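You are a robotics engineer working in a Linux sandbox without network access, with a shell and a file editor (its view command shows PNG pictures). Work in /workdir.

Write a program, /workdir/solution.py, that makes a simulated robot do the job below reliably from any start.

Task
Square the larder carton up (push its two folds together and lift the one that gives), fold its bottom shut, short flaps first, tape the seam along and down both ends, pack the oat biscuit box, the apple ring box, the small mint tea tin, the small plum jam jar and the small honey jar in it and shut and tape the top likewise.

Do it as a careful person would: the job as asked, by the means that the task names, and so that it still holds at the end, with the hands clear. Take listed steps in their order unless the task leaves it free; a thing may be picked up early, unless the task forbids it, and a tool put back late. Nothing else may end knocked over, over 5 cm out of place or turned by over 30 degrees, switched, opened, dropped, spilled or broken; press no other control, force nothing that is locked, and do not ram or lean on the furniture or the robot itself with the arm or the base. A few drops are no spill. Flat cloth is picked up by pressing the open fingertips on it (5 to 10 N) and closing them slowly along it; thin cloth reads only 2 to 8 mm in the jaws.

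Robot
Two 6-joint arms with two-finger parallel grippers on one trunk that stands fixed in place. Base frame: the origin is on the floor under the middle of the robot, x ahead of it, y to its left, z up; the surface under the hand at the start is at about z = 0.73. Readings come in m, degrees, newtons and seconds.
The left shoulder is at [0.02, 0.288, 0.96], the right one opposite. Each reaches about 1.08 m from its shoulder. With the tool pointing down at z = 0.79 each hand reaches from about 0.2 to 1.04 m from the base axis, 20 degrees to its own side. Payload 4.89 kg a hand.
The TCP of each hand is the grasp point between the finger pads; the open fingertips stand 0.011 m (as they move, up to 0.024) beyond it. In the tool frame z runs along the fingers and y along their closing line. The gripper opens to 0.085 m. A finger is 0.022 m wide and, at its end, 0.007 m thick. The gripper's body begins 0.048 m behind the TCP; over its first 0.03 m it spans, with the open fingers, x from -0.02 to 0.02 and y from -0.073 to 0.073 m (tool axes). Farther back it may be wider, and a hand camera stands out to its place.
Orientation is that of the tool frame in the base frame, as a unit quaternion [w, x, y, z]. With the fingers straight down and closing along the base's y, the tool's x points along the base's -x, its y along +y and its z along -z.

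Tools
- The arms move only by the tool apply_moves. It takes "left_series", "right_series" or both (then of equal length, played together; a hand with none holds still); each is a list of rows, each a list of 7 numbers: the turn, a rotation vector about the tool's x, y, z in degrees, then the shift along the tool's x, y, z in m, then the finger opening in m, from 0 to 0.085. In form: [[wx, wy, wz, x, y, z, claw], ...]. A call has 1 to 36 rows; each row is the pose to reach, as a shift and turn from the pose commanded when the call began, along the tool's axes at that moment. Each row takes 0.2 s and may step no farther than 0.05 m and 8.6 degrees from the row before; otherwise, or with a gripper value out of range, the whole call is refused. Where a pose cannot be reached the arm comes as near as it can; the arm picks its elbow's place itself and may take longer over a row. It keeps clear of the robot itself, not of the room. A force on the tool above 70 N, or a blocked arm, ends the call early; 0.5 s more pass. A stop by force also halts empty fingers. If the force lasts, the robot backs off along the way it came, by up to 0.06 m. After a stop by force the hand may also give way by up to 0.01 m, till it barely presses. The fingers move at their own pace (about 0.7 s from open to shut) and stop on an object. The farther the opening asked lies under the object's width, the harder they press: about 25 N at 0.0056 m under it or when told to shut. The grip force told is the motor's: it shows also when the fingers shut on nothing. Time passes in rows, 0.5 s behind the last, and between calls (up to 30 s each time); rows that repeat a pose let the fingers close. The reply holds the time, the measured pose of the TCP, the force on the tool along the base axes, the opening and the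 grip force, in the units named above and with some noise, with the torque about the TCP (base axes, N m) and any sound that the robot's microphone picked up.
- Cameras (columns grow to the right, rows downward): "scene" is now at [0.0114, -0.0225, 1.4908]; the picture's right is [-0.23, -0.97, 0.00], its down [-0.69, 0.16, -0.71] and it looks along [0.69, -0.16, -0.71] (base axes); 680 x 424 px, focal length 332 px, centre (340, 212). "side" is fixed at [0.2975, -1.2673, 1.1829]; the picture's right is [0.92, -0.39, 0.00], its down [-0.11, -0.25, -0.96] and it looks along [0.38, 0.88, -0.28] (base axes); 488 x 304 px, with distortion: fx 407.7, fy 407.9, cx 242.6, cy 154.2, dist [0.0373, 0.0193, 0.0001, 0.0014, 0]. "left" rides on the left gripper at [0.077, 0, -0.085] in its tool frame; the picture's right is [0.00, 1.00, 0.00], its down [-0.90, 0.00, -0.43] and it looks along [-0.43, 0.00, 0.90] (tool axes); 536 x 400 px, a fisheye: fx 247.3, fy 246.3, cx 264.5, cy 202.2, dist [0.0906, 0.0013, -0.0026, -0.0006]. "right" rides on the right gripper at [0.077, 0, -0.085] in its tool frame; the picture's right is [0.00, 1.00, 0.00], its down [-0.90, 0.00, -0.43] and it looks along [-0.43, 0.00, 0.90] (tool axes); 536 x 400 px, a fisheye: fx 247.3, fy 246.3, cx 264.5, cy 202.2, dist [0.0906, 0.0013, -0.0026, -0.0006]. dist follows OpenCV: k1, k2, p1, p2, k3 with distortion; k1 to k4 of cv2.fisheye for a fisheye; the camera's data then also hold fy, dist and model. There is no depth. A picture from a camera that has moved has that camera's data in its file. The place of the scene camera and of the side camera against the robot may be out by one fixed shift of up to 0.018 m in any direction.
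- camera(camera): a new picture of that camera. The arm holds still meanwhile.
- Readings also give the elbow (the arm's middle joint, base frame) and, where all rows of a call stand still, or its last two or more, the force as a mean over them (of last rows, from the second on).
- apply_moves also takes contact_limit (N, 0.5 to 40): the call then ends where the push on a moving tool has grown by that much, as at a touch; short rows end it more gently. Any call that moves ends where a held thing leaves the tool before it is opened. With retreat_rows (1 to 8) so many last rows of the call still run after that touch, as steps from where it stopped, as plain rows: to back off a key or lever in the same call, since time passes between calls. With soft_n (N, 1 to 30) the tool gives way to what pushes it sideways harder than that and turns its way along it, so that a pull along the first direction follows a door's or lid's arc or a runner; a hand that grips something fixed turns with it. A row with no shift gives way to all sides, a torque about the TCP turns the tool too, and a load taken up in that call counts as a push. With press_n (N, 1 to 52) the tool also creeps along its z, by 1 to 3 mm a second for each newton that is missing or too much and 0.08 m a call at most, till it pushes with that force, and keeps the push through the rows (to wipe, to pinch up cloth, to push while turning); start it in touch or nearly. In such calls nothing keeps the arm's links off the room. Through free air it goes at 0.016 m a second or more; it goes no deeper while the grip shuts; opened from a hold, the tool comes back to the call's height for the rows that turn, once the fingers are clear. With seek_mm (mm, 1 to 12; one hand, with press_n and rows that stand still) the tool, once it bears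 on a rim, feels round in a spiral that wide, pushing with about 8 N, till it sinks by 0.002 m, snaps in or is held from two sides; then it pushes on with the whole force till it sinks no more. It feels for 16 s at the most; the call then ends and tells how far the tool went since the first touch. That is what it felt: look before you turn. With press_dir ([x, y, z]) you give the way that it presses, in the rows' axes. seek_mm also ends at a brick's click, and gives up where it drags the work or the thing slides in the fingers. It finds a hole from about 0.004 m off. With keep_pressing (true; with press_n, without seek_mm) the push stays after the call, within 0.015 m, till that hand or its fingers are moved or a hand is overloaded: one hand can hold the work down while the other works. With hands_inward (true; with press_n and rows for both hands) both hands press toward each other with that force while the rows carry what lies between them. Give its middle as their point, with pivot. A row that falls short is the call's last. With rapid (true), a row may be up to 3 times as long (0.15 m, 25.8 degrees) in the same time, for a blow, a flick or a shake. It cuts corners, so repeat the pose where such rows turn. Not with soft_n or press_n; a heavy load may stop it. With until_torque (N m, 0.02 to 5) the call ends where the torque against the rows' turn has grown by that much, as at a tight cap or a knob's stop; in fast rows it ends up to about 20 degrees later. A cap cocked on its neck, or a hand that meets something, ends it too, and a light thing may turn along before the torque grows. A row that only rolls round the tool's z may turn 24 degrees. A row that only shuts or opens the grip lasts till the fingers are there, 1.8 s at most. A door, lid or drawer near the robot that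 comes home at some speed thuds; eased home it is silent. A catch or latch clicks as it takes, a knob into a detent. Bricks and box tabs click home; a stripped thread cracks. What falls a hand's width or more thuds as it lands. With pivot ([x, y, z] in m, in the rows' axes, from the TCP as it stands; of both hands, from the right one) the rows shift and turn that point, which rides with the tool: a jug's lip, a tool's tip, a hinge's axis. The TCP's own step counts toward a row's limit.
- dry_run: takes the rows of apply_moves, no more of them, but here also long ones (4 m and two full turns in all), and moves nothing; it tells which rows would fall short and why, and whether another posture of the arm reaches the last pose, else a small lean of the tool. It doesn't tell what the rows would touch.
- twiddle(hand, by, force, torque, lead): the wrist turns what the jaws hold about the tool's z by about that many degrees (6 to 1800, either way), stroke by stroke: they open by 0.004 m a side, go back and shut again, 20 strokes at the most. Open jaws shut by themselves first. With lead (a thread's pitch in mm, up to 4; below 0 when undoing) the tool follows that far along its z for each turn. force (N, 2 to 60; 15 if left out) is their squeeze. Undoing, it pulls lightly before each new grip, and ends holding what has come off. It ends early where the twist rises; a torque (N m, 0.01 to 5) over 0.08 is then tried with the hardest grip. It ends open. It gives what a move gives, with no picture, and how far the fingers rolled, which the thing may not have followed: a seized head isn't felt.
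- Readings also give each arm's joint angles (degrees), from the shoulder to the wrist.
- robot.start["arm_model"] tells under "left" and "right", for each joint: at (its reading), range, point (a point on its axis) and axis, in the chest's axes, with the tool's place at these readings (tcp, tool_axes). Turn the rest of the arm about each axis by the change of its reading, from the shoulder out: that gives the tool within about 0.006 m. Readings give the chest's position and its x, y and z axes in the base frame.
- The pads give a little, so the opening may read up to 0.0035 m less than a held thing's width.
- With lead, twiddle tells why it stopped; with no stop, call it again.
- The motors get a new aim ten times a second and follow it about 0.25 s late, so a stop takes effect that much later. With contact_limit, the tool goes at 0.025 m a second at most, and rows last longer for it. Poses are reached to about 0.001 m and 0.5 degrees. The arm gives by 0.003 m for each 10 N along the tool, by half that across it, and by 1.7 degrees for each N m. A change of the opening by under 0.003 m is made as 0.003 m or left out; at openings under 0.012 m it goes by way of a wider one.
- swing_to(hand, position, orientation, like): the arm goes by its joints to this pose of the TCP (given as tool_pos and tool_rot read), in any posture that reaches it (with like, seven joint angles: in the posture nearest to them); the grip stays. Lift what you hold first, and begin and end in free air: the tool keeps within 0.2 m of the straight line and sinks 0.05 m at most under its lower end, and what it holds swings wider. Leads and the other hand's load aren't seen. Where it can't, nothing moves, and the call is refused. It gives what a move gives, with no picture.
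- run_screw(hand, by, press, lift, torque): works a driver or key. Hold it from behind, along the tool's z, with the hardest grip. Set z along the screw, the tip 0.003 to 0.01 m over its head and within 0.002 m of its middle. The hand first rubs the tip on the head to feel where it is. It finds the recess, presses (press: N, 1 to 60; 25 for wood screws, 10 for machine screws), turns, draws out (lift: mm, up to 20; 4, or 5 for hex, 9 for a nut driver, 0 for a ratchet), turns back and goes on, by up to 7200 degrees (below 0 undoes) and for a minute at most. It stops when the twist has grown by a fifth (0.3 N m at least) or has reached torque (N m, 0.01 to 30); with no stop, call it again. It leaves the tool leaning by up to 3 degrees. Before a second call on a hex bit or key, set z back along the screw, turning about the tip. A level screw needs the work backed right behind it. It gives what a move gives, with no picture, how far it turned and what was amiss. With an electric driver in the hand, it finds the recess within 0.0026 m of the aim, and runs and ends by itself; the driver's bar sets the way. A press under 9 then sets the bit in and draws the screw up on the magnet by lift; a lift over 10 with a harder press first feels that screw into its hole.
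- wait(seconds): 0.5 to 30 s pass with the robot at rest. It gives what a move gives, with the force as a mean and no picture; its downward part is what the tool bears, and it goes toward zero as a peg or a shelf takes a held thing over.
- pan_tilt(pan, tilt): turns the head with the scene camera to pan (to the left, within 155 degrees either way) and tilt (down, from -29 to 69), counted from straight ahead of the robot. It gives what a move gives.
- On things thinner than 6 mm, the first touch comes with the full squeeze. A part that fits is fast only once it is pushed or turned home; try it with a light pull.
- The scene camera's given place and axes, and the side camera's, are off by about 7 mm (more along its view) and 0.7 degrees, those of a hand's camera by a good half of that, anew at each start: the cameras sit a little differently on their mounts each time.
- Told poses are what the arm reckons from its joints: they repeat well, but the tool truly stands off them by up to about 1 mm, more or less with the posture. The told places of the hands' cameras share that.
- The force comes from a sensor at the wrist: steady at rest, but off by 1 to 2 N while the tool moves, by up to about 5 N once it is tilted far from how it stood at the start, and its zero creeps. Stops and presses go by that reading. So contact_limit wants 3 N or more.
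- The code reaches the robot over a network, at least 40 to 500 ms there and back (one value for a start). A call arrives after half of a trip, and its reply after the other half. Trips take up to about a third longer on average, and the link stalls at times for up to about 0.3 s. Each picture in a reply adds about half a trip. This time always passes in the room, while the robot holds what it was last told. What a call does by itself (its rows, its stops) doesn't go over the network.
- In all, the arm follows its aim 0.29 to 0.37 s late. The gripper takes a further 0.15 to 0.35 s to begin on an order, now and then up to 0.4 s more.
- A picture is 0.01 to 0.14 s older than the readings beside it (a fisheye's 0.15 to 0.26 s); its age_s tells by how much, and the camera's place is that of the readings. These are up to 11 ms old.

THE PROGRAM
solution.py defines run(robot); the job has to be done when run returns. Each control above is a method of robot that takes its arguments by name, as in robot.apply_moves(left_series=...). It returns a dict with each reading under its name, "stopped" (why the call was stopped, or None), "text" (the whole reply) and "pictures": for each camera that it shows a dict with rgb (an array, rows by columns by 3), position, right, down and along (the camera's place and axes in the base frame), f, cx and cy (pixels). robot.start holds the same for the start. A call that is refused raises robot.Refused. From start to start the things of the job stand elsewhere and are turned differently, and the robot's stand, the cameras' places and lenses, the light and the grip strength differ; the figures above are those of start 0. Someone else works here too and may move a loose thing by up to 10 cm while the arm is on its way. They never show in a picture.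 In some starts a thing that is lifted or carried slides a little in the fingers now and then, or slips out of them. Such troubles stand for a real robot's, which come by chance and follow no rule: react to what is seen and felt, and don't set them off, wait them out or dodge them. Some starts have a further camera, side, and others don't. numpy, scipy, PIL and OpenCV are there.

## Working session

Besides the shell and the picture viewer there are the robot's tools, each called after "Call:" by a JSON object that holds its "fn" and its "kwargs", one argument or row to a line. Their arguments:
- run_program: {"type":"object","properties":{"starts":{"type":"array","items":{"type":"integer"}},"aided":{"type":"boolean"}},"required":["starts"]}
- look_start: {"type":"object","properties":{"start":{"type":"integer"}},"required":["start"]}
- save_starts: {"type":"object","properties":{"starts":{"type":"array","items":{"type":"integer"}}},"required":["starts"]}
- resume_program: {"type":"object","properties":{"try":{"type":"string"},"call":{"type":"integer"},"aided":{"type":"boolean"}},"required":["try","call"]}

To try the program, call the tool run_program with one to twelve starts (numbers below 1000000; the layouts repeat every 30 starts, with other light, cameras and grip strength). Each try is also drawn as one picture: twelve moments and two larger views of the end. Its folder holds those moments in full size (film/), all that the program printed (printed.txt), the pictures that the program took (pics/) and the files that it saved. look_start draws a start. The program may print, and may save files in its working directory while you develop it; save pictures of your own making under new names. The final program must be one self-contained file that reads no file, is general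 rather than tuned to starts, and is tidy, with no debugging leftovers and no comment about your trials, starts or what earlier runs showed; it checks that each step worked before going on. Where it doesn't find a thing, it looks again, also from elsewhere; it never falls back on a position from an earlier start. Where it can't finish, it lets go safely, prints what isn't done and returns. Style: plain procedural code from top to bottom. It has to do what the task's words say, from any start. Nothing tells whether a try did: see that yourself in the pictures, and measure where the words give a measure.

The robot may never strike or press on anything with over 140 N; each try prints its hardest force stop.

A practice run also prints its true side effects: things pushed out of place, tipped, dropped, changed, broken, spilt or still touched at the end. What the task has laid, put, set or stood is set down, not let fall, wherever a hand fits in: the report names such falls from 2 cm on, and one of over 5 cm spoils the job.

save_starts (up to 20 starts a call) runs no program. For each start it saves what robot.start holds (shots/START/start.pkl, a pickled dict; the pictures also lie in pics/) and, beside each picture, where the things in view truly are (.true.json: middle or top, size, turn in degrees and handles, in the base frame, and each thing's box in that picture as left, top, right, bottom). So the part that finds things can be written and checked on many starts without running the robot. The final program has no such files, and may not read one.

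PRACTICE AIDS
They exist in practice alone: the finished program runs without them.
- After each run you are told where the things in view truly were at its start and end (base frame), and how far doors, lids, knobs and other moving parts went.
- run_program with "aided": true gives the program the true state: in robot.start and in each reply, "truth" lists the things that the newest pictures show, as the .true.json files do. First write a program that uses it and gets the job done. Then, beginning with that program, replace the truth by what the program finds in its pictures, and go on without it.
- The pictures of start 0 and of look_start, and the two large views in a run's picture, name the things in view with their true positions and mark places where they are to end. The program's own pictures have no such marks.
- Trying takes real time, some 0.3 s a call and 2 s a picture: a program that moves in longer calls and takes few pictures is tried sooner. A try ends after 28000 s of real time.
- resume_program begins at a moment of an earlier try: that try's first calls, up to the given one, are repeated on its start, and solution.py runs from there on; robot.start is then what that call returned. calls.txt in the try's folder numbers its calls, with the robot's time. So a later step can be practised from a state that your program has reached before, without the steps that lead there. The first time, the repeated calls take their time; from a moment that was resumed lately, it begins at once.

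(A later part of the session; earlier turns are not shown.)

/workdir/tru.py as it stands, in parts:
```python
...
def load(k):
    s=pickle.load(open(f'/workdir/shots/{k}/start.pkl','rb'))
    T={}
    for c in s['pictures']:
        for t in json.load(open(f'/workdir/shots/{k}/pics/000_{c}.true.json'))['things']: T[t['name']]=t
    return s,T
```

View /tmp/v.png

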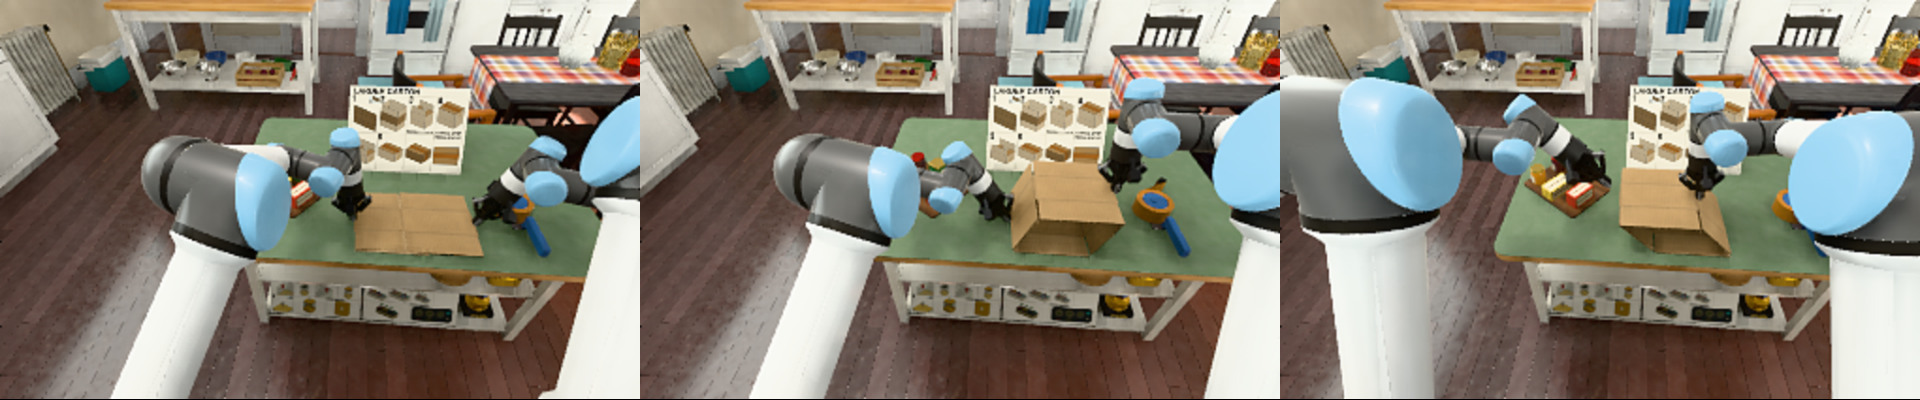

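```bash
cd /workdir; ls; cat lib.py
```

```text
__pycache__
cam.py
exp_square.py
lib.py
pics
runs
sheet.py
shots
show.py
solution.py
start0
tru.py
import numpy as np, cv2
from scipy.spatial.transform import Rotation as Rot, Slerp
A = np.array
UP = A([0., 0., 1.])
S = {}

def unit(v):
    v = A(v, float); return v / np.linalg.norm(v)

def rot(axis, deg):
    return Rot.from_rotvec(unit(axis) * np.radians(deg)).as_matrix()

def quat_to_mat(q):
    return Rot.from_quat([q[1], q[2], q[3], q[0]]).as_matrix()

def mat_to_quat(R):
    x, y, z, w = Rot.from_matrix(R).as_quat(); return [float(w), float(x), float(y), float(z)]

def frame(z, x):
    z = unit(z); x = unit(A(x, float) - z * np.dot(x, z)); return np.column_stack([x, np.cross(z, x), z])

def measured(h, r=None):
    r = r or S['r']
    return A(r[h + '_tool_pos'], float), quat_to_mat(r[h + '_tool_rot'])

def init(robot):
    S['robot'] = robot; S['r'] = robot.start
    for h in ('left', 'right'):
        p, R = measured(h)
        S[h] = [p, R, min(0.085, S['r'][h + '_width'])]

def densify(start, way, step, turn):
    """way: list of dicts hand->(p,R,w); returns the same with small steps"""
    out = []; cur = dict(start)
    for tgt in way:
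        n = 1
        for h, (p, R, w) in tgt.items():
            p0, R0, _ = cur[h]
            n = max(n, int(np.ceil(np.linalg.norm(p - p0) / step - 1e-6)), int(np.ceil(np.degrees(Rot.from_matrix(R0.T @ R).magnitude()) / turn - 1e-6)))
        for i in range(1, n + 1):
            row = dict(cur); t = i / n
            for h, (p, R, w) in tgt.items():
                p0, R0, w0 = cur[h]
                row[h] = (p0 + t * (p - p0), R0 @ Rot.from_rotvec(t * Rot.from_matrix(R0.T @ R).as_rotvec()).as_matrix(), w)
            out.append(row)
        cur = out[-1]
    return out

def play(way, step=0.04, turn=8.0, hold=0, **opts):
    hands = [h for h in ('left', 'right') if any(h in t for t in way)]
    last = {h: tuple(S[h]) for h in hands}; full = []
    for t in way:
        for h in t:
            p, R, w = t[h]
            last[h] = (last[h][0] if p is None else A(p, float), last[h][1] if R is None else R, last[h][2] if w is None else w)
        full.append(dict(last))
    rows = densify({h: tuple(S[h]) for h in hands}, full, step, turn)
    rows += [rows[-1]] * hold
    for i in range(0, len(rows), 36):
        part = rows[i:i + 36]; args = {}
        for h in hands:
            p0, R0, _ = S[h]
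            args[h + '_series'] = [[*map(float, np.degrees(Rot.from_matrix(R0.T @ q[h][1]).as_rotvec())), *map(float, R0.T @ (q[h][0] - p0)), float(q[h][2])] for q in part]
        r = S['r'] = S['robot'].apply_moves(**args, **opts)
        for h in hands:
            S[h] = list(part[-1][h])
            p, R = measured(h)
            if r['stopped'] or opts.get('press_n') or opts.get('soft_n') or np.linalg.norm(p - S[h][0]) > 0.03:
                if not r['stopped']: print('off', h, np.round(p - S[h][0], 4))
                S[h][0], S[h][1] = p, R
        if r['stopped']:
            if 'as much as was asked' not in r['stopped']: print('stopped:', r['stopped'])
            break
    return r

def go(h, p=None, R=None, w=None, **o):
    return play([{h: (p, R, w)}], **o)

def swing(h, p, R, **o):
    r = S['r'] = S['robot'].swing_to(hand=h, position=[float(v) for v in p], orientation=mat_to_quat(R), **o)
    S[h][0], S[h][1] = measured(h)
    return r

def shot(cam):
    r = S['robot'].camera(camera=cam)
    S['shot'] = r
    return r['pictures'][cam]

def truth(r=None):
    r = r or S['shot']
    t = r['truth']
    return {x['name']: x for x in (t['things'] if isinstance(t, dict) else t)}

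CAM_POS = A([0.077, 0, -0.085]); CAM_ALONG = unit([-0.43, 0, 0.903])
def look_pose(eye, target, back):
    """tool pose with the camera at eye, looking at target; back = the side of the tool on which the camera sits"""
    a = unit(A(target) - eye); C = frame(a, back); Ct = frame(CAM_ALONG, [1, 0, 0])
    R = C @ Ct.T
    return A(eye) - R @ CAM_POS, R

def down(yaw):
    return rot(UP, yaw) @ A([[-1., 0, 0], [0, 1, 0], [0, 0, -1]])

# ---- arm geometry
LIM = A([[-170, 170], [-95, 112], [2, 164], [-66, 273], [-170, 170], [-175, 175]], float)
def joints(h, r=None):
    q = (r or S['r'])[h + '_joint angles']; return A([q[0], q[1], q[3], q[4], q[5], q[6]], float)

def wrap(a):
    return (a + 180) % 360 - 180

def ik(h, p, R, flip=1):
    """joint angles (deg) or None; flip is the sign of the second wrist joint"""
    s = 1 if h == 'left' else -1
    W = A(p) - 0.242 * R[:, 2] - A([0.06, 0.42 * s, 0.96])
    d = np.hypot(W[0], W[1])
    if d < 0.14: return None
    a = np.arctan2(W[1], W[0]) + s * np.arcsin(0.134 / d)
    er = A([np.cos(a), np.sin(a), 0]); en = A([-np.sin(a), np.cos(a), 0]); z = R[:, 2]
    q6 = flip * np.arccos(np.clip(-s * z @ en, -1, 1))
    v = -flip * (z - (z @ en) * en)
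    v = v / max(np.linalg.norm(v), 1e-9); u = np.cross(en, v)
    phi = np.arctan2(-u[2], u @ er)
    x, y = (W - 0.1 * u) @ er, (W - 0.1 * u)[2]
    c = (x * x + y * y - 0.425 ** 2 - 0.392 ** 2) / (2 * 0.425 * 0.392)
    if abs(c) > 1: return None
    q4 = np.arccos(c); q2 = np.arctan2(x, y) - np.arctan2(0.392 * np.sin(q4), 0.425 + 0.392 * c)
    q5 = (np.degrees(q2 + q4 - phi) + 76) % 360 - 76
    ax = -z if s > 0 else z
    q7 = np.arctan2(np.cross(-u, R[:, 0]) @ ax, -u @ R[:, 0])
    return A([-s * np.degrees(a), np.degrees(q2), np.degrees(q4), q5, np.degrees(q6), np.degrees(q7)])

def skeleton(h, q):
    """shoulder, elbow, wrist points and tool pose for joint angles q"""
    s = 1 if h == 'left' else -1; q = np.radians(q); a = -s * q[0]
    er = A([np.cos(a), np.sin(a), 0]); en = A([-np.sin(a), np.cos(a), 0])
    b = A([0.06, 0.42 * s, 0.96]); e = b + 0.425 * (np.sin(q[1]) * er + np.cos(q[1]) * UP)
    w1 = e + 0.392 * (np.sin(q[1] + q[2]) * er + np.cos(q[1] + q[2]) * UP)
    phi = q[1] + q[2] - q[3]; u = np.cos(phi) * er - np.sin(phi) * UP
    z = -s * np.cos(q[4]) * en - np.sin(q[4]) * np.cross(u, en)
    w2 = w1 - s * 0.134 * en; W = w2 + 0.1 * u
    x = rot(-s * z, np.degrees(q[5])) @ -u
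    return dict(base=b, sh=b - s * 0.138 * en, el0=e - s * 0.138 * en, el=e - s * 0.007 * en, w1=w1 - s * 0.007 * en, w2=w2, W=W, p=W + 0.242 * z, R=frame(z, x), en=en, u=u)

def like(q):
    return [float(v) for v in (q[0], q[1], 0, q[2], q[3], q[4], q[5])]

def report(tag, *hands):
    r = S['r']
    for h in hands or ('left', 'right'):
        p, R = measured(h)
        print(f"[{tag}] t={r['time_s']} {h[0]} p={np.round(p,4).tolist()} err={np.round((p-S[h][0])*1000,1).tolist()} F={r[h+'_contact_force']} T={r[h+'_wrist_torque']} w={r[h+'_width']} g={r[h+'_grip_force']} q={np.round(joints(h)).astype(int).tolist()}", *[l for l in r['text'].split('\n') if 'sound' in l or 'heard' in l])

def parts(cam='scene', tag=''):
    shot(cam); T = truth()
    print(f'<{tag}>', ' '.join(f"{''.join(w[0] for w in n.split()[2:])}={t['now']}" for n, t in sorted(T.items()) if 'now' in t),
          *[(t['centre'], t['yaw'], t['tilt']) for n, t in T.items() if n == 'larder carton'])
    return T

def gun_tool(th):
    t = np.radians(th); return frame([np.sin(t), 0, -np.cos(t)], [np.cos(t), 0, np.sin(t)])
ROLLER = A([0.142, -0.051, -0.001])
def gun_frame(d, lean):
    d = unit(d); gx = -UP * np.cos(np.radians(lean)) - d * np.sin(np.radians(lean)); gz = np.cross(UP, d)
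    return np.column_stack([gx, np.cross(gz, gx), gz])

def jmove(h, p, R, w=None, flip=None, **o):
    q0 = joints(h); flip = flip or (1 if q0[4] > 0 else -1)
    q0 = ik(h, S[h][0], S[h][1], flip); q1 = ik(h, p, R, flip)
    ks = [skeleton(h, q0 + t * (q1 - q0)) for t in np.linspace(0, 1, 200)]
    way = []; last = ks[0]
    for k in ks[1:]:
        if k is ks[-1] or np.linalg.norm(k['p'] - last['p']) > 0.032 or Rot.from_matrix(last['R'].T @ k['R']).magnitude() > np.radians(6):
            way.append({h: (k['p'], k['R'], w)}); last = k
    return play(way, step=0.048, turn=8.4, **o)

def gun_in_hand(cam='right'):
    shot(cam); t = truth().get('blue tape gun')
    if t is None: print('no gun seen'); return
    p, R = measured('right'); c = R.T @ (A(t['centre']) - p); hd = R.T @ (A(t['handles'][0]) - p)
    d = c - hd; th = 90 - np.degrees(np.arctan2(d[0], d[2]))
    G = gun_tool(th)
    print('gun in hand: theta %.1f grip' % th, np.round(G @ -c * 1000, 1), 'dy', round(d[1] * 1000, 1))
    return th, G @ -c

def tipz(w):
    return 0.024 - 0.05715 + np.sqrt(0.05715 ** 2 - (w / 2 - 0.0062) ** 2)
def cs(a):
    return np.cos(np.radians(a)), np.sin(np.radians(a))
def rep(tag, *hands):
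    r = S['r']; s = f'[{tag}]'
    for h in hands or ('left', 'right'):
        s += f" {h[0]} F={r[h+'_contact_force']} e={np.round((measured(h)[0]-S[h][0])*1000,1).tolist()}"
    print(s, *[l for l in r['text'].split('\n') if 'sound' in l or 'heard' in l])
def hinges(*cams, tag=''):
    T = {}
    for c in cams or ('scene',):
        shot(c); T.update(truth())
    print(f'<{tag}>', ' '.join(f"{''.join(w[0] for w in n.split()[2:])}={t['now']:.0f}" for n, t in sorted(T.items()) if 'now' in t),
          *[(t['centre'], t['yaw'], t['tilt']) for n, t in T.items() if n == 'larder carton'])
    return T
```

```bash
cd /workdir; cat exp_square.py; echo ------; cat solution.py; cat show.py; cat cam.py; cat tru.py
```

```text
import sys, os
sys.path.insert(0, '/workdir')
from lib import *

def force(h): return A(S['r'][h + '_contact_force'])
def run(robot):
    init(robot)
    O = A([0.740, -0.135, 0.73]); C = rot(UP, -90); ex, ey = C[:, 0], C[:, 1]
    W = lambda x, y, z: O + C @ A([x, y, z])
    RL = lambda t: rot(ey, -t) @ down(0)
    RR = lambda t: rot(ey, t) @ down(0)
    eL = lambda R: 0.0235 * R[:, 2] - 0.007 * R[:, 1]
    eR = lambda R: 0.0235 * R[:, 2] + 0.007 * R[:, 1]
    play([{'left': (W(-0.125, 0, z) - eL(RL(10)), RL(10), 0.0), 'right': (W(0.275, 0, z + 0.003) - eR(RR(20)), RR(20), 0)} for z in (0.08, 0.012)])
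    for h, up in (('left', 0.0005), ('right', 0.0040)):
        go(h, S[h][0] - UP * 0.02, contact_limit=4, step=0.002)
        go(h, S[h][0] + UP * up)
    go('left', S['left'][0] + ex * 0.016, step=0.004)
    go('right', S['right'][0] - ex * 0.04, step=0.002, contact_limit=6)
    L0 = S['left'][0] + eL(RL(10)); R0 = S['right'][0] + eR(RR(20))
    dirv = lambda a: cs(a)[0] * ex + cs(a)[1] * UP
    H = R0 - 0.15 * dirv(2)
    def state(a, pre):
        t = np.interp(a, [35, 85], [10, 45]); s = np.interp(a, [15, 72], [0, 0.06]) * ex
        share = np.interp(a, [20, 60], [0.5, 0]); R = RR(np.interp(a, [20, 75], [20, -8]))
        return {'left': (L0 + s + share * pre * ex + UP * 0.014 * (cs(t)[1] - cs(10)[1]) - eL(RL(t)), RL(t), 0),
                'right': (H + s + (0.15 - (1 - share) * pre) * dirv(a) - eR(R), R, 0)}
    pre = 0.038
    play([state(2, pre)], step=0.003, hold=2); rep('push')
    a0 = 2
    for a, want in ((14, 44), (26, 14), (48, 12), (70, 14), (92, 16)):
        give = np.interp(a, [20, 70], [0.00085, 0.0005])
        p1 = pre if a == 14 else pre + (want - force('right') @ dirv(a0)) * give
        play([state(b, p) for b, p in zip(np.linspace(a0, a, 8)[1:], np.linspace(pre, p1, 8)[1:])], step=0.006, hold=2); a0 = a; pre = p1
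        rep(f'a{a} {pre:.4f}')
    hinges()
    go('left', S['left'][0] - 0.12 * RL(45)[:, 2]); go('left', S['left'][0] + A([-0.05, 0.05, 0.1])); rep('left off'); hinges()
    for a, want in ((104, 12), (118, 6)):
        p1 = pre + (want - force('right') @ dirv(a0)) * 0.0005
        play([{'right': state(b, p)['right']} for b, p in zip(np.linspace(a0, a, 8)[1:], np.linspace(pre, p1, 8)[1:])], step=0.006, hold=2); a0 = a; pre = p1
        rep(f'a{a} {pre:.4f}'); hinges()
    go('right', S['right'][0] + 0.045 * dirv(220), contact_limit=8, step=0.002); rep('limit'); hinges()
    print('tip', C.T @ (S['right'][0] + eR(S['right'][1]) - H))
    play([{'right': state(b, 0)['right']} for b in np.linspace(132, 66, 12)], step=0.008, hold=2); rep('back'); hinges()
    go('right', S['right'][0] + ex * 0.03 + UP * 0.05); hinges()
------
import sys, os
sys.path.insert(0, '/workdir')
from lib import *

def force(h): return A(S['r'][h + '_contact_force'])
def run(robot):
    init(robot)
    C = rot(UP, -90); ex, ey = C[:, 0], C[:, 1]
    M = A([0.741, -0.189, 0.8085]); w = 0.055
    def tool(inw, v, beta):
        c, s = cs(beta); return frame(c * inw + s * v, -s * inw + c * v)
    def clamp(M, G, gap, beta=50, phi=75):
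        out = {}
        for h, sgn in (('left', 1), ('right', -1)):
            inw = sgn * G @ ex
            R = tool(inw, G @ (cs(phi)[1] * ey - cs(phi)[0] * UP), beta)
            out[h] = (M + G @ (0.015 * UP) - inw * (0.1134 + gap) - tipz(w) * R[:, 2] + 0.011 * R[:, 0], R, w)
        return out
    I = np.eye(3)
    for h in ('left', 'right'):
        p, R, _ = clamp(M + UP * 0.12, I, 0.05)[h]
        print(h, ik(h, p, R).round())
        jmove(h, p, R, w)
    play([clamp(M, I, 0.03)], step=0.02); rep('near')
    play([clamp(M, I, -0.01)], step=0.002, contact_limit=4); rep('touch')
    gap = np.linalg.norm(S['left'][0] - S['right'][0]) - np.linalg.norm(clamp(M, I, 0)['left'][0] - clamp(M, I, 0)['right'][0]); gap /= 2
    print('gap', gap)
    gap -= 0.004
    play([clamp(M, I, gap)], step=0.002, hold=2); rep('squeeze'); hinges()
    M1 = A([0.72, -0.189, 0.73 + 0.1255])
    way = [clamp(M + UP * 0.05, I, gap)]
    for t in np.linspace(0, 1, 13)[1:]:
        c = M + t * (M1 - M); c[2] = 0.73 + 0.02 + np.interp(t, [0, 0.3, 0.7, 1], [0.11, 0.14, 0.148, 0.13])
        way.append(clamp(c, rot(ex, -90 * t), gap))
    play(way, step=0.015, turn=5, hold=2); rep('turned'); hinges()
    G = rot(ex, -90)
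    play([clamp(M1 - UP * 0.01, G, gap)], step=0.002, contact_limit=3); rep('down')
    z = S['left'][0][2] - clamp(M1, G, gap)['left'][0][2]; print('dz', z); M1[2] += z
    play([clamp(M1, G, 0.02)], step=0.003, hold=2); rep('open'); hinges(); shot('side')
    def flap(f, back=0, beta=60, r=0.05):
        out = {}
        for h, sgn in (('left', 1), ('right', -1)):
            inw = sgn * ex; R = tool(inw, -UP, beta); c, s = cs(f); n = -c * inw + s * UP
            tip = A([M1[0], M1[1], 0.902]) - 0.11 * inw + r * (s * inw + c * UP) + n * (0.0034 + 0.011 * abs(R[:, 0] @ n) + back)
            out[h] = (tip - tipz(w) * R[:, 2], R, w)
        return out
    play([flap(0, 0.02), flap(0, 0.005)], step=0.02, hold=2); rep('at flaps'); f0 = 0
    for f, b in ((20, None), (45, 0), (90, 40), (110, 60), (125, 70)):
        play([flap(x) for x in np.linspace(f0, f, 8)], step=0.006, hold=2); rep(f); hinges(); f0 = f
        if b is not None:
            play([flap(x) for x in np.linspace(f0, b, 8)], step=0.01, hold=2); rep(b); hinges(); f0 = b
    shot('side')
import sys,glob,os
from sheet import *
# usage: show.py run cols scale pattern...
run=sorted(glob.glob(f'/workdir/runs/{sys.argv[1]}*'))[-1]
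cols=int(sys.argv[2]); sc=float(sys.argv[3])
fs=[]
for pat in sys.argv[4:] or ['*']:
    fs+=sorted(glob.glob(f'{run}/pics/{pat}.png'))
if len(sys.argv)<=4: fs=[f for f in fs if not os.path.basename(f).startswith('000')]
fs=sorted(set(fs))
ims=[Image.open(f).convert('RGB') for f in fs]
ims=[i.resize((int(i.width*sc),int(i.height*sc)),Image.LANCZOS) for i in ims]
sheet(ims,cols,'/tmp/v.png',[os.path.basename(f)[:-4] for f in fs]); print(len(fs))
import numpy as np, cv2, json, glob
from PIL import Image
A=np.array
def loadpic(path):
    d=json.load(open(path.replace('.png','.json')))
    d={k:(A(v) if isinstance(v,list) else v) for k,v in d.items()}
    d['rgb']=np.array(Image.open(path).convert('RGB')); return d
def pic(run,name):
    r=sorted(glob.glob(f'/workdir/runs/{run}*'))[-1]
    return loadpic(sorted(glob.glob(f'{r}/pics/{name}*.png'))[0])
def project(c,P):
    P=np.asarray(P,float); q=(P-c['position'])@np.column_stack([c['right'],c['down'],c['along']])
    x,y,z=q[...,0],q[...,1],q[...,2]
    fy=c.get('fy',c['f'])
    if c.get('model')=='fisheye':
        r=np.hypot(x,y)+1e-12; t=np.arctan2(r,z); k=c['dist']; t2=t*t
        s=t*(1+t2*(k[0]+t2*(k[1]+t2*(k[2]+t2*k[3]))))/r
        u,v=x*s,y*s
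    else:
        u,v=x/z,y/z
        if 'dist' in c:
            k=c['dist']; r2=u*u+v*v; f=1+k[0]*r2+k[1]*r2*r2+k[4]*r2**3
            u,v=u*f+2*k[2]*u*v+k[3]*(r2+2*u*u),v*f+k[2]*(r2+2*v*v)+2*k[3]*u*v
    return np.stack([c['cx']+c['f']*u,c['cy']+fy*v],-1)
def ray(c,uv):
    uv=np.asarray(uv,float); u=(uv[...,0]-c['cx'])/c['f']; v=(uv[...,1]-c['cy'])/c.get('fy',c['f'])
    if c.get('model')=='fisheye':
        rd=np.hypot(u,v)+1e-12; t=rd.copy(); k=c['dist']
        for _ in range(12):
            t2=t*t; t=rd/(1+t2*(k[0]+t2*(k[1]+t2*(k[2]+t2*k[3]))))
        d=np.stack([u/rd*np.sin(t),v/rd*np.sin(t),np.cos(t)],-1)
    else:
        d=np.stack([u,v,np.ones_like(u)],-1); d/=np.linalg.norm(d,axis=-1,keepdims=True)
    return d@np.vstack([c['right'],c['down'],c['along']])
def plane_view(c,o,ex,ey,xr,yr,res,grid=None):
    xs=np.arange(xr[0],xr[1],res); ys=np.arange(yr[1],yr[0],-res)
    P=A(o)+xs[None,:,None]*A(ex)+ys[:,None,None]*A(ey)
    uv=project(c,P).astype(np.float32)
    im=cv2.remap(c['rgb'],uv[...,0],uv[...,1],cv2.INTER_CUBIC)
    if grid:
        ov=im.copy()
        for g in np.arange(np.ceil(xr[0]/grid),xr[1]/grid):
            x=int(round((g*grid-xr[0])/res)); cv2.line(ov,(x,0),(x,im.shape[0]),(255,255,255),1)
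            if g%2==0: cv2.putText(im,f'{g*grid*1000:.0f}',(x+2,12),0,0.4,(0,0,0),1); cv2.putText(ov,f'{g*grid*1000:.0f}',(x+2,12),0,0.4,(0,0,0),1)
        for g in np.arange(np.ceil(yr[0]/grid),yr[1]/grid):
            y=int(round((yr[1]-g*grid)/res)); cv2.line(ov,(0,y),(im.shape[1],y),(255,255,255),1)
            if g%2==0: cv2.putText(im,f'{g*grid*1000:.0f}',(2,y-2),0,0.4,(0,0,0),1); cv2.putText(ov,f'{g*grid*1000:.0f}',(2,y-2),0,0.4,(0,0,0),1)
        im=cv2.addWeighted(im,0.7,ov,0.3,0)
    return im
def save(ims,path='/tmp/v.png',axis=0):
    if isinstance(ims,list): ims=np.concatenate(ims,axis)
    Image.fromarray(ims).save(path)
import pickle,json,numpy as np
def load(k):
    s=pickle.load(open(f'/workdir/shots/{k}/start.pkl','rb'))
    T={}
    for c in s['pictures']:
        for t in json.load(open(f'/workdir/shots/{k}/pics/000_{c}.true.json'))['things']: T[t['name']]=t
    return s,T
```

View /workdir/start0/pics/000_scene.png

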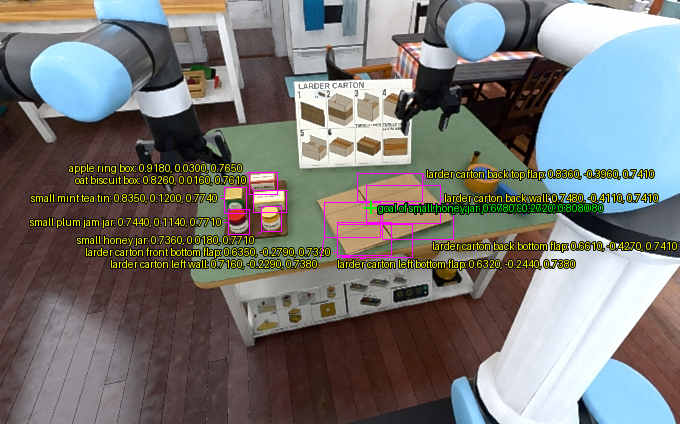

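```bash
cd /workdir; ls runs; ls runs/021_start6 runs/021_start6/film; cat shots/6/pics/000_scene.true.json | head -c 5000; ls pics | head
```

```text
003_start11
004_start11
005_start6
006_start6
007_start6
008_start6
009_start6
010_start6
011_start11
012_start41
013_start41
014_start41
015_start41
016_start6
017_start6
018_start6
019_start6
020_start6
021_start6
runs/021_start6:
calls.txt
film
film.png
pics
printed.txt
solution.py

runs/021_start6/film:
00_0s.png
01_18s.png
02_30s.png
03_49s.png
04_63s.png
05_76s.png
06_87s.png
07_93s.png
08_103s.png
09_114s.png
10_122s.png
11_130s.png
{"time_s": 0.0, "things": [{"name": "larder carton", "centre": [0.74, -0.135, 0.732], "size": [0.22, 0.101, 0.004], "yaw": -90.0, "tilt": 0, "foot_top_z": [0.73, 0.733]}, {"name": "oat biscuit box", "centre": [0.851, 0.246, 0.761], "size": [0.095, 0.05, 0.042], "yaw": 142.0, "tilt": 0, "foot_top_z": [0.74, 0.782], "box": [278, 184, 311, 214]}, {"name": "larder carton inside", "top": [0.695, -0.135, 0.808], "size": [0.208, 0.138], "yaw": -90.0}, {"name": "apple ring box", "centre": [0.813, 0.161, 0.765], "size": [0.085, 0.045, 0.05], "yaw": 142.0, "tilt": 0, "foot_top_z": [0.74, 0.79], "box": [304, 191, 333, 223]}, {"name": "small mint tea tin", "centre": [0.933, 0.182, 0.774], "size": [0.051, 0.051, 0.068], "yaw": 142.0, "tilt": 0, "foot_top_z": [0.74, 0.808], "box": [306, 167, 327, 194]}, {"name": "small plum jam jar", "centre": [0.977, 0.261, 0.771], "size": [0.052, 0.052, 0.062], "yaw": 142.0, "tilt": 0, "foot_top_z": [0.74, 0.802], "box": [288, 161, 304, 184]}, {"name": "small honey jar", "centre": [0.901, 0.32, 0.771], "size": [0.052, 0.052, 0.062], "yaw": 142.0, "tilt": 0, "foot_top_z": [0.74, 0.802], "box": [267, 174, 283, 197]}, {"name": "larder carton back bottom flap", "centre":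 [0.651, -0.285, 0.741], "handles": [[0.621, -0.321, 0.741]], "moves": "turns", "axis": [0.0, -1.0, 0.0], "pivot": [0.689, -0.285, 0.741], "now": 0.0, "shut_open": [90.0, 0.0], "box": [431, 247, 516, 274]}, {"name": "larder carton right bottom flap", "centre": [0.655, -0.32, 0.734], "handles": [[0.625, -0.296, 0.734]], "moves": "turns", "axis": [0.0, 1.0, -0.03], "pivot": [0.693, -0.32, 0.734], "now": -0.0, "shut_open": [90.0, 0.0]}, {"name": "larder carton front bottom flap", "centre": [0.651, -0.135, 0.732], "handles": [[0.621, -0.099, 0.732]], "moves": "turns", "axis": [0.0, 1.0, 0.0], "pivot": [0.689, -0.135, 0.732], "now": 0.0, "shut_open": [90.0, 0.0], "box": [378, 247, 458, 273]}, {"name": "larder carton left bottom flap", "centre": [0.655, -0.1, 0.738], "handles": [[0.625, -0.124, 0.739]], "moves": "turns", "axis": [0.0, -1.0, 0.03], "pivot": [0.693, -0.1, 0.738], "now": 0.0, "shut_open": [90.0, 0.0], "box": [379, 245, 432, 268]}, {"name": "larder carton back wall", "centre": [0.74, -0.285, 0.741], "moves": "turns", "axis": [-1.0, 0.0, 0.0], "pivot": [0.74, -0.395, 0.739], "now": 178.0, "shut_open": [90.0, 0.0], "box": [426, 222, 510, 252]}, {"name": "larder carton left wall", "centre": [0.74, -0.1, 0.738], "moves": "turns", "axis": [-1.0, 0.0, 0.0], "pivot": [0.74, -0.175, 0.739], "now": 2.0, "shut_open": [90.0, 0.0], "box": [377, 222, 430, 247]}, {"name": "larder carton back top flap", "centre": [0.829, -0.285, 0.741], "handles": [[0.859, -0.285, 0.741]], "moves": "turns", "axis": [0.0, 1.0, 0.0], "pivot": [0.791, -0.285, 0.741], "now": 0.0, "shut_open": [90.0, 0.0], "box": [425, 206, 499, 226]}, {"name": "larder carton front top flap", "centre": [0.829, -0.135, 0.732], "handles": [[0.859, -0.135, 0.732]], "moves": "turns", "axis": [0.0, -1.0, 0.0], "pivot": [0.791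, -0.135, 0.732], "now": 0.0, "shut_open": [90.0, 0.0], "box": [378, 206, 427, 222]}, {"name": "larder carton left top flap", "centre": [0.825, -0.1, 0.738], "handles": [[0.855, -0.1, 0.738]], "moves": "turns", "axis": [0.0, 1.0, -0.03], "pivot": [0.787, -0.1, 0.738], "now": 0.0, "shut_open": [90.0, 0.0], "box": [379, 205, 426, 223]}]}
```

View /workdir/runs/021_start6/film.png

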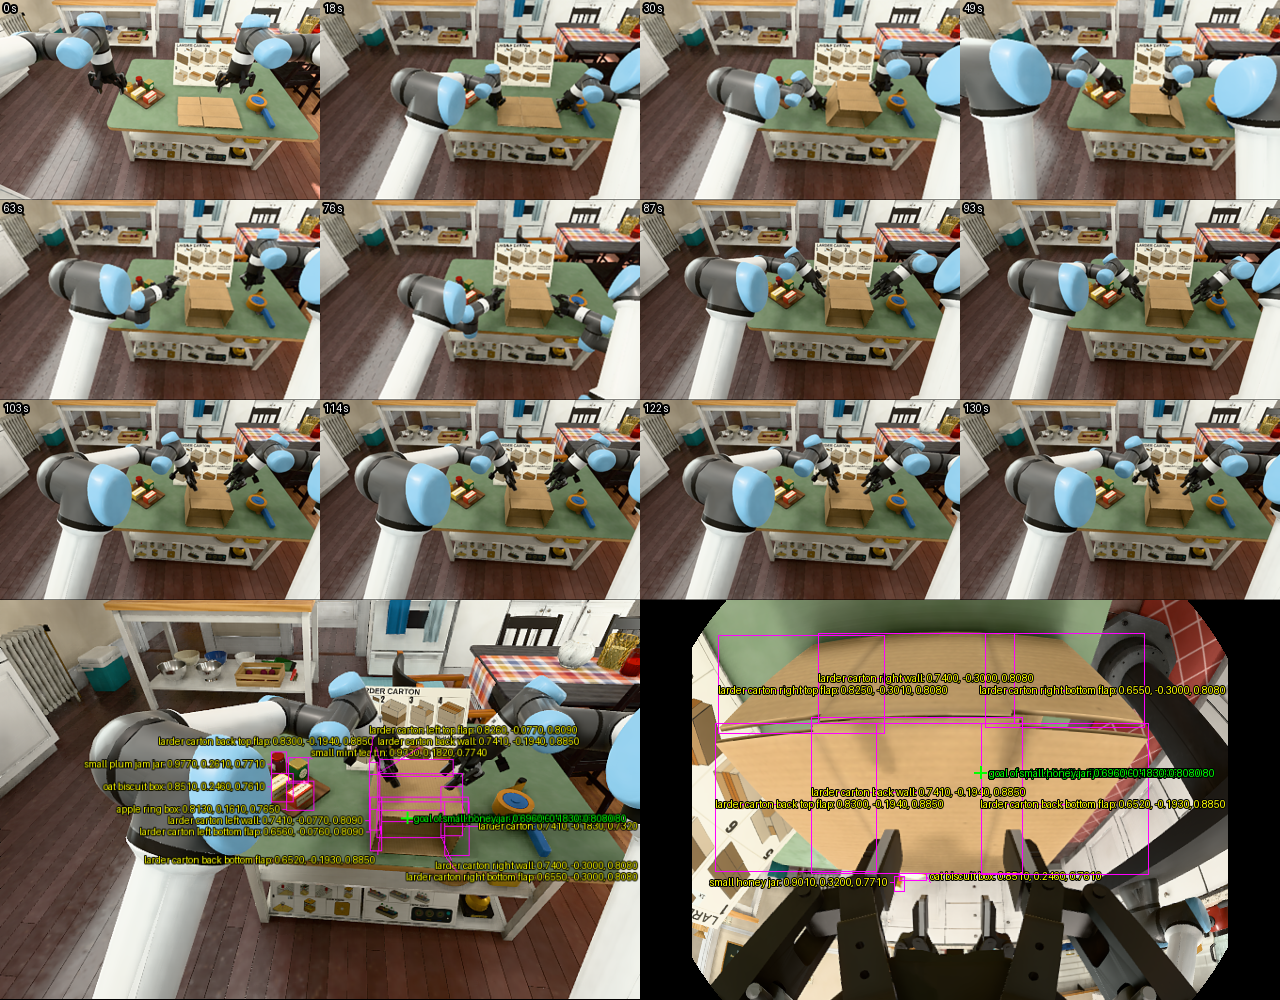

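```bash
cd /workdir; cat runs/021_start6/printed.txt; python3 - <<'E'
from tru import *
for k in range(30):
    s,T=load(k)
    c=T['larder carton']; g=T.get('blue tape gun')
    gs=[T[n]['centre'][:2] for n in ('oat biscuit box','apple ring box','small mint tea tin','small plum jam jar','small honey jar') if n in T]
    print(k,c['centre'][:2],c['yaw'],'gun',g and (g['centre'][:2],g['yaw']),'goods',np.mean(gs,0).round(2),len(gs),'side' in s['pictures'])
E
```

```text
left [ 15.  50. 100. 227.  64. -86.]
right [ -28.   43.  115.  219.   24. -107.]
stopped: stopped in row 7 (left hand): the arm was blocked (forearm on something outside); the commanded pose is now the measured one
[near] l F=[1.7, 0.8, 0.9] e=[0.0, 0.0, 0.0] r F=[0.0, 0.1, -3.7] e=[0.0, 0.0, 0.0]
stopped: stopped in row 16 (left hand): the arm was blocked (forearm on something outside); the commanded pose is now the measured one
[touch] l F=[1.2, 0.6, 0.8] e=[0.0, 0.0, 0.0] r F=[0.1, 0.1, -4.1] e=[0.0, 0.0, 0.0]
gap 0.013248728696547502
stopped: stopped in row 11 (left hand): the arm was blocked (forearm on something outside); the commanded pose is now the measured one
[squeeze] l F=[0.9, 0.6, 0.6] e=[0.0, 0.0, 0.0] r F=[-0.1, 0.1, -3.7] e=[0.0, 0.0, 0.0]
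<> bbf=0 btf=0 bw=94 fbf=0 lbf=0 ltf=0 lw=86 rbf=-0 rw=86 ([0.741, -0.184, 0.732], -90.0, 0)
[turned] l F=[0.4, 0.4, -0.4] e=[0.1, -0.2, 0.5] r F=[-0.4, -0.9, 1.6] e=[0.4, 0.1, -0.2]
<> bbf=0 btf=0 bw=94 fbf=0 lbf=0 ltf=0 lw=86 rbf=-0 rw=86 ([0.741, -0.184, 0.732], -90.0, 0)
[down] l F=[0.3, 0.2, -0.3] e=[0.2, -0.2, -0.4] r F=[-0.9, -0.8, 0.6] e=[0.5, 0.3, -0.6]
dz -0.010000000000000009
[open] l F=[0.6, -0.7, -0.1] e=[-0.1, -0.1, 0.0] r F=[-0.4, -0.1, 1.0] e=[0.1, 0.5, -0.5]
<> bbf=0 btf=0 bw=94 fbf=0 lbf=0 ltf=0 lw=86 rbf=-0 rw=86 ([0.741, -0.184, 0.732], -90.0, 0)
[at flaps] l F=[0.6, 0.4, 0.1] e=[0.2, -0.1, -0.3] r F=[-0.1, -0.7, 0.6] e=[0.4, -0.2, -0.6]
[20] l F=[0.8, 0.2, 0.1] e=[0.3, 0.2, -0.2] r F=[0.4, -0.5, 0.0] e=[0.0, -0.2, 0.3]
<> bbf=0 btf=0 bw=94 lbf=0 ltf=0 lw=86 rbf=-0 rtf=-0 rw=86 ([0.741, -0.184, 0.732], -90.0, 0)
[45] l F=[0.5, 0.3, 0.5] e=[0.6, 0.4, 0.0] r F=[0.1, -0.9, 0.8] e=[-0.2, 0.0, -0.2]
<> bbf=0 btf=0 bw=94 lbf=0 ltf=0 lw=86 rbf=-0 rtf=-0 rw=86 ([0.741, -0.184, 0.732], -90.0, 0)
[0] l F=[0.3, -0.2, -0.1] e=[0.0, -0.4, 0.2] r F=[0.0, -0.3, 0.7] e=[0.5, -0.1, -0.8]
<> bbf=0 btf=0 bw=94 lbf=0 ltf=0 lw=86 rbf=-0 rtf=-0 rw=86 ([0.741, -0.184, 0.732], -90.0, 0)
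[90] l F=[0.4, 0.3, 0.6] e=[0.1, -0.0, -0.0] r F=[-0.4, -0.8, 0.5] e=[0.2, -0.4, -0.5]
<> bbf=0 btf=0 bw=94 lbf=0 ltf=0 lw=86 rbf=-0 rtf=-0 rw=86 ([0.741, -0.184, 0.732], -90.0, 0)
[40] l F=[0.8, -0.2, 0.3] e=[0.4, 0.2, -0.4] r F=[0.1, -0.8, 0.4] e=[0.1, -0.2, -0.4]
<> bbf=0 btf=0 bw=94 lbf=0 ltf=0 lw=86 rbf=-0 rtf=-0 rw=86 ([0.741, -0.184, 0.732], -90.0, 0)
[110] l F=[0.9, 0.1, 0.4] e=[0.0, 0.2, -0.3] r F=[-0.1, -0.7, 1.0] e=[0.1, 0.3, -0.6]
<> bbf=0 btf=0 bw=94 lbf=0 ltf=0 lw=86 rbf=-0 rtf=-0 rw=86 ([0.741, -0.184, 0.732], -90.0, 0)
[60] l F=[0.7, -0.3, 0.6] e=[0.4, -0.0, 0.0] r F=[0.0, -0.5, 0.2] e=[-0.2, -0.1, -0.4]
<> bbf=0 btf=0 bw=94 lbf=0 ltf=0 lw=86 rbf=-0 rtf=-0 rw=86 ([0.741, -0.184, 0.732], -90.0, 0)
[125] l F=[1.4, -6.9, 13.2] e=[0.2, -2.5, 7.5] r F=[-1.9, 4.3, 15.3] e=[-0.1, 1.2, 6.5]
<> bbf=0 btf=0 bw=94 lbf=0 ltf=0 lw=86 rbf=-0 rtf=-0 rw=86 ([0.741, -0.184, 0.732], -90.0, 0)
[70] l F=[0.5, -0.3, 0.1] e=[0.7, 0.1, 0.1] r F=[0.2, -0.2, 0.1] e=[0.2, 0.2, -0.4]
<> bbf=0 btf=0 bw=94 lbf=0 ltf=0 lw=86 rbf=-0 rtf=-0 rw=86 ([0.741, -0.183, 0.732], -90.0, 0)
0 [0.722, -0.264] -80.0 gun None goods [0.81 0.06] 5 True
1 [0.833, -0.198] -103.0 gun None goods [0.86 0.25] 5 True
2 [0.769, -0.195] -85.0 gun None goods [0.84 0.11] 5 True
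3 [0.866, -0.16] -99.0 gun None goods [0.94 0.17] 5 True
4 [0.662, -0.151] -100.0 gun None goods [0.83 0.11] 5 True
5 [0.79, -0.235] -90.0 gun None goods [0.92 0.09] 5 True
6 [0.74, -0.135] -90.0 gun None goods [0.89 0.23] 5 True
7 [0.863, -0.306] -95.0 gun None goods [ 0.83 -0.01] 5 True
8 [0.839, -0.177] -109.0 gun None goods [0.88 0.14] 5 True
9 [0.749, -0.113] -57.0 gun None goods [0.84 0.19] 5 True
10 [0.841, -0.201] -71.0 gun None goods [0.89 0.1 ] 5 True
11 [0.787, -0.259] -96.0 gun ([0.756, -0.663], -6.0) goods [0.79 0.04] 5 True
12 [0.74, -0.285] -90.0 gun None goods [ 0.72 -0.02] 5 True
13 [0.758, -0.179] -99.0 gun None goods [0.78 0.15] 5 TrueTraceback (most recent call last):
  File "<stdin>", line 4, in <module>
KeyError: 'larder carton'
```

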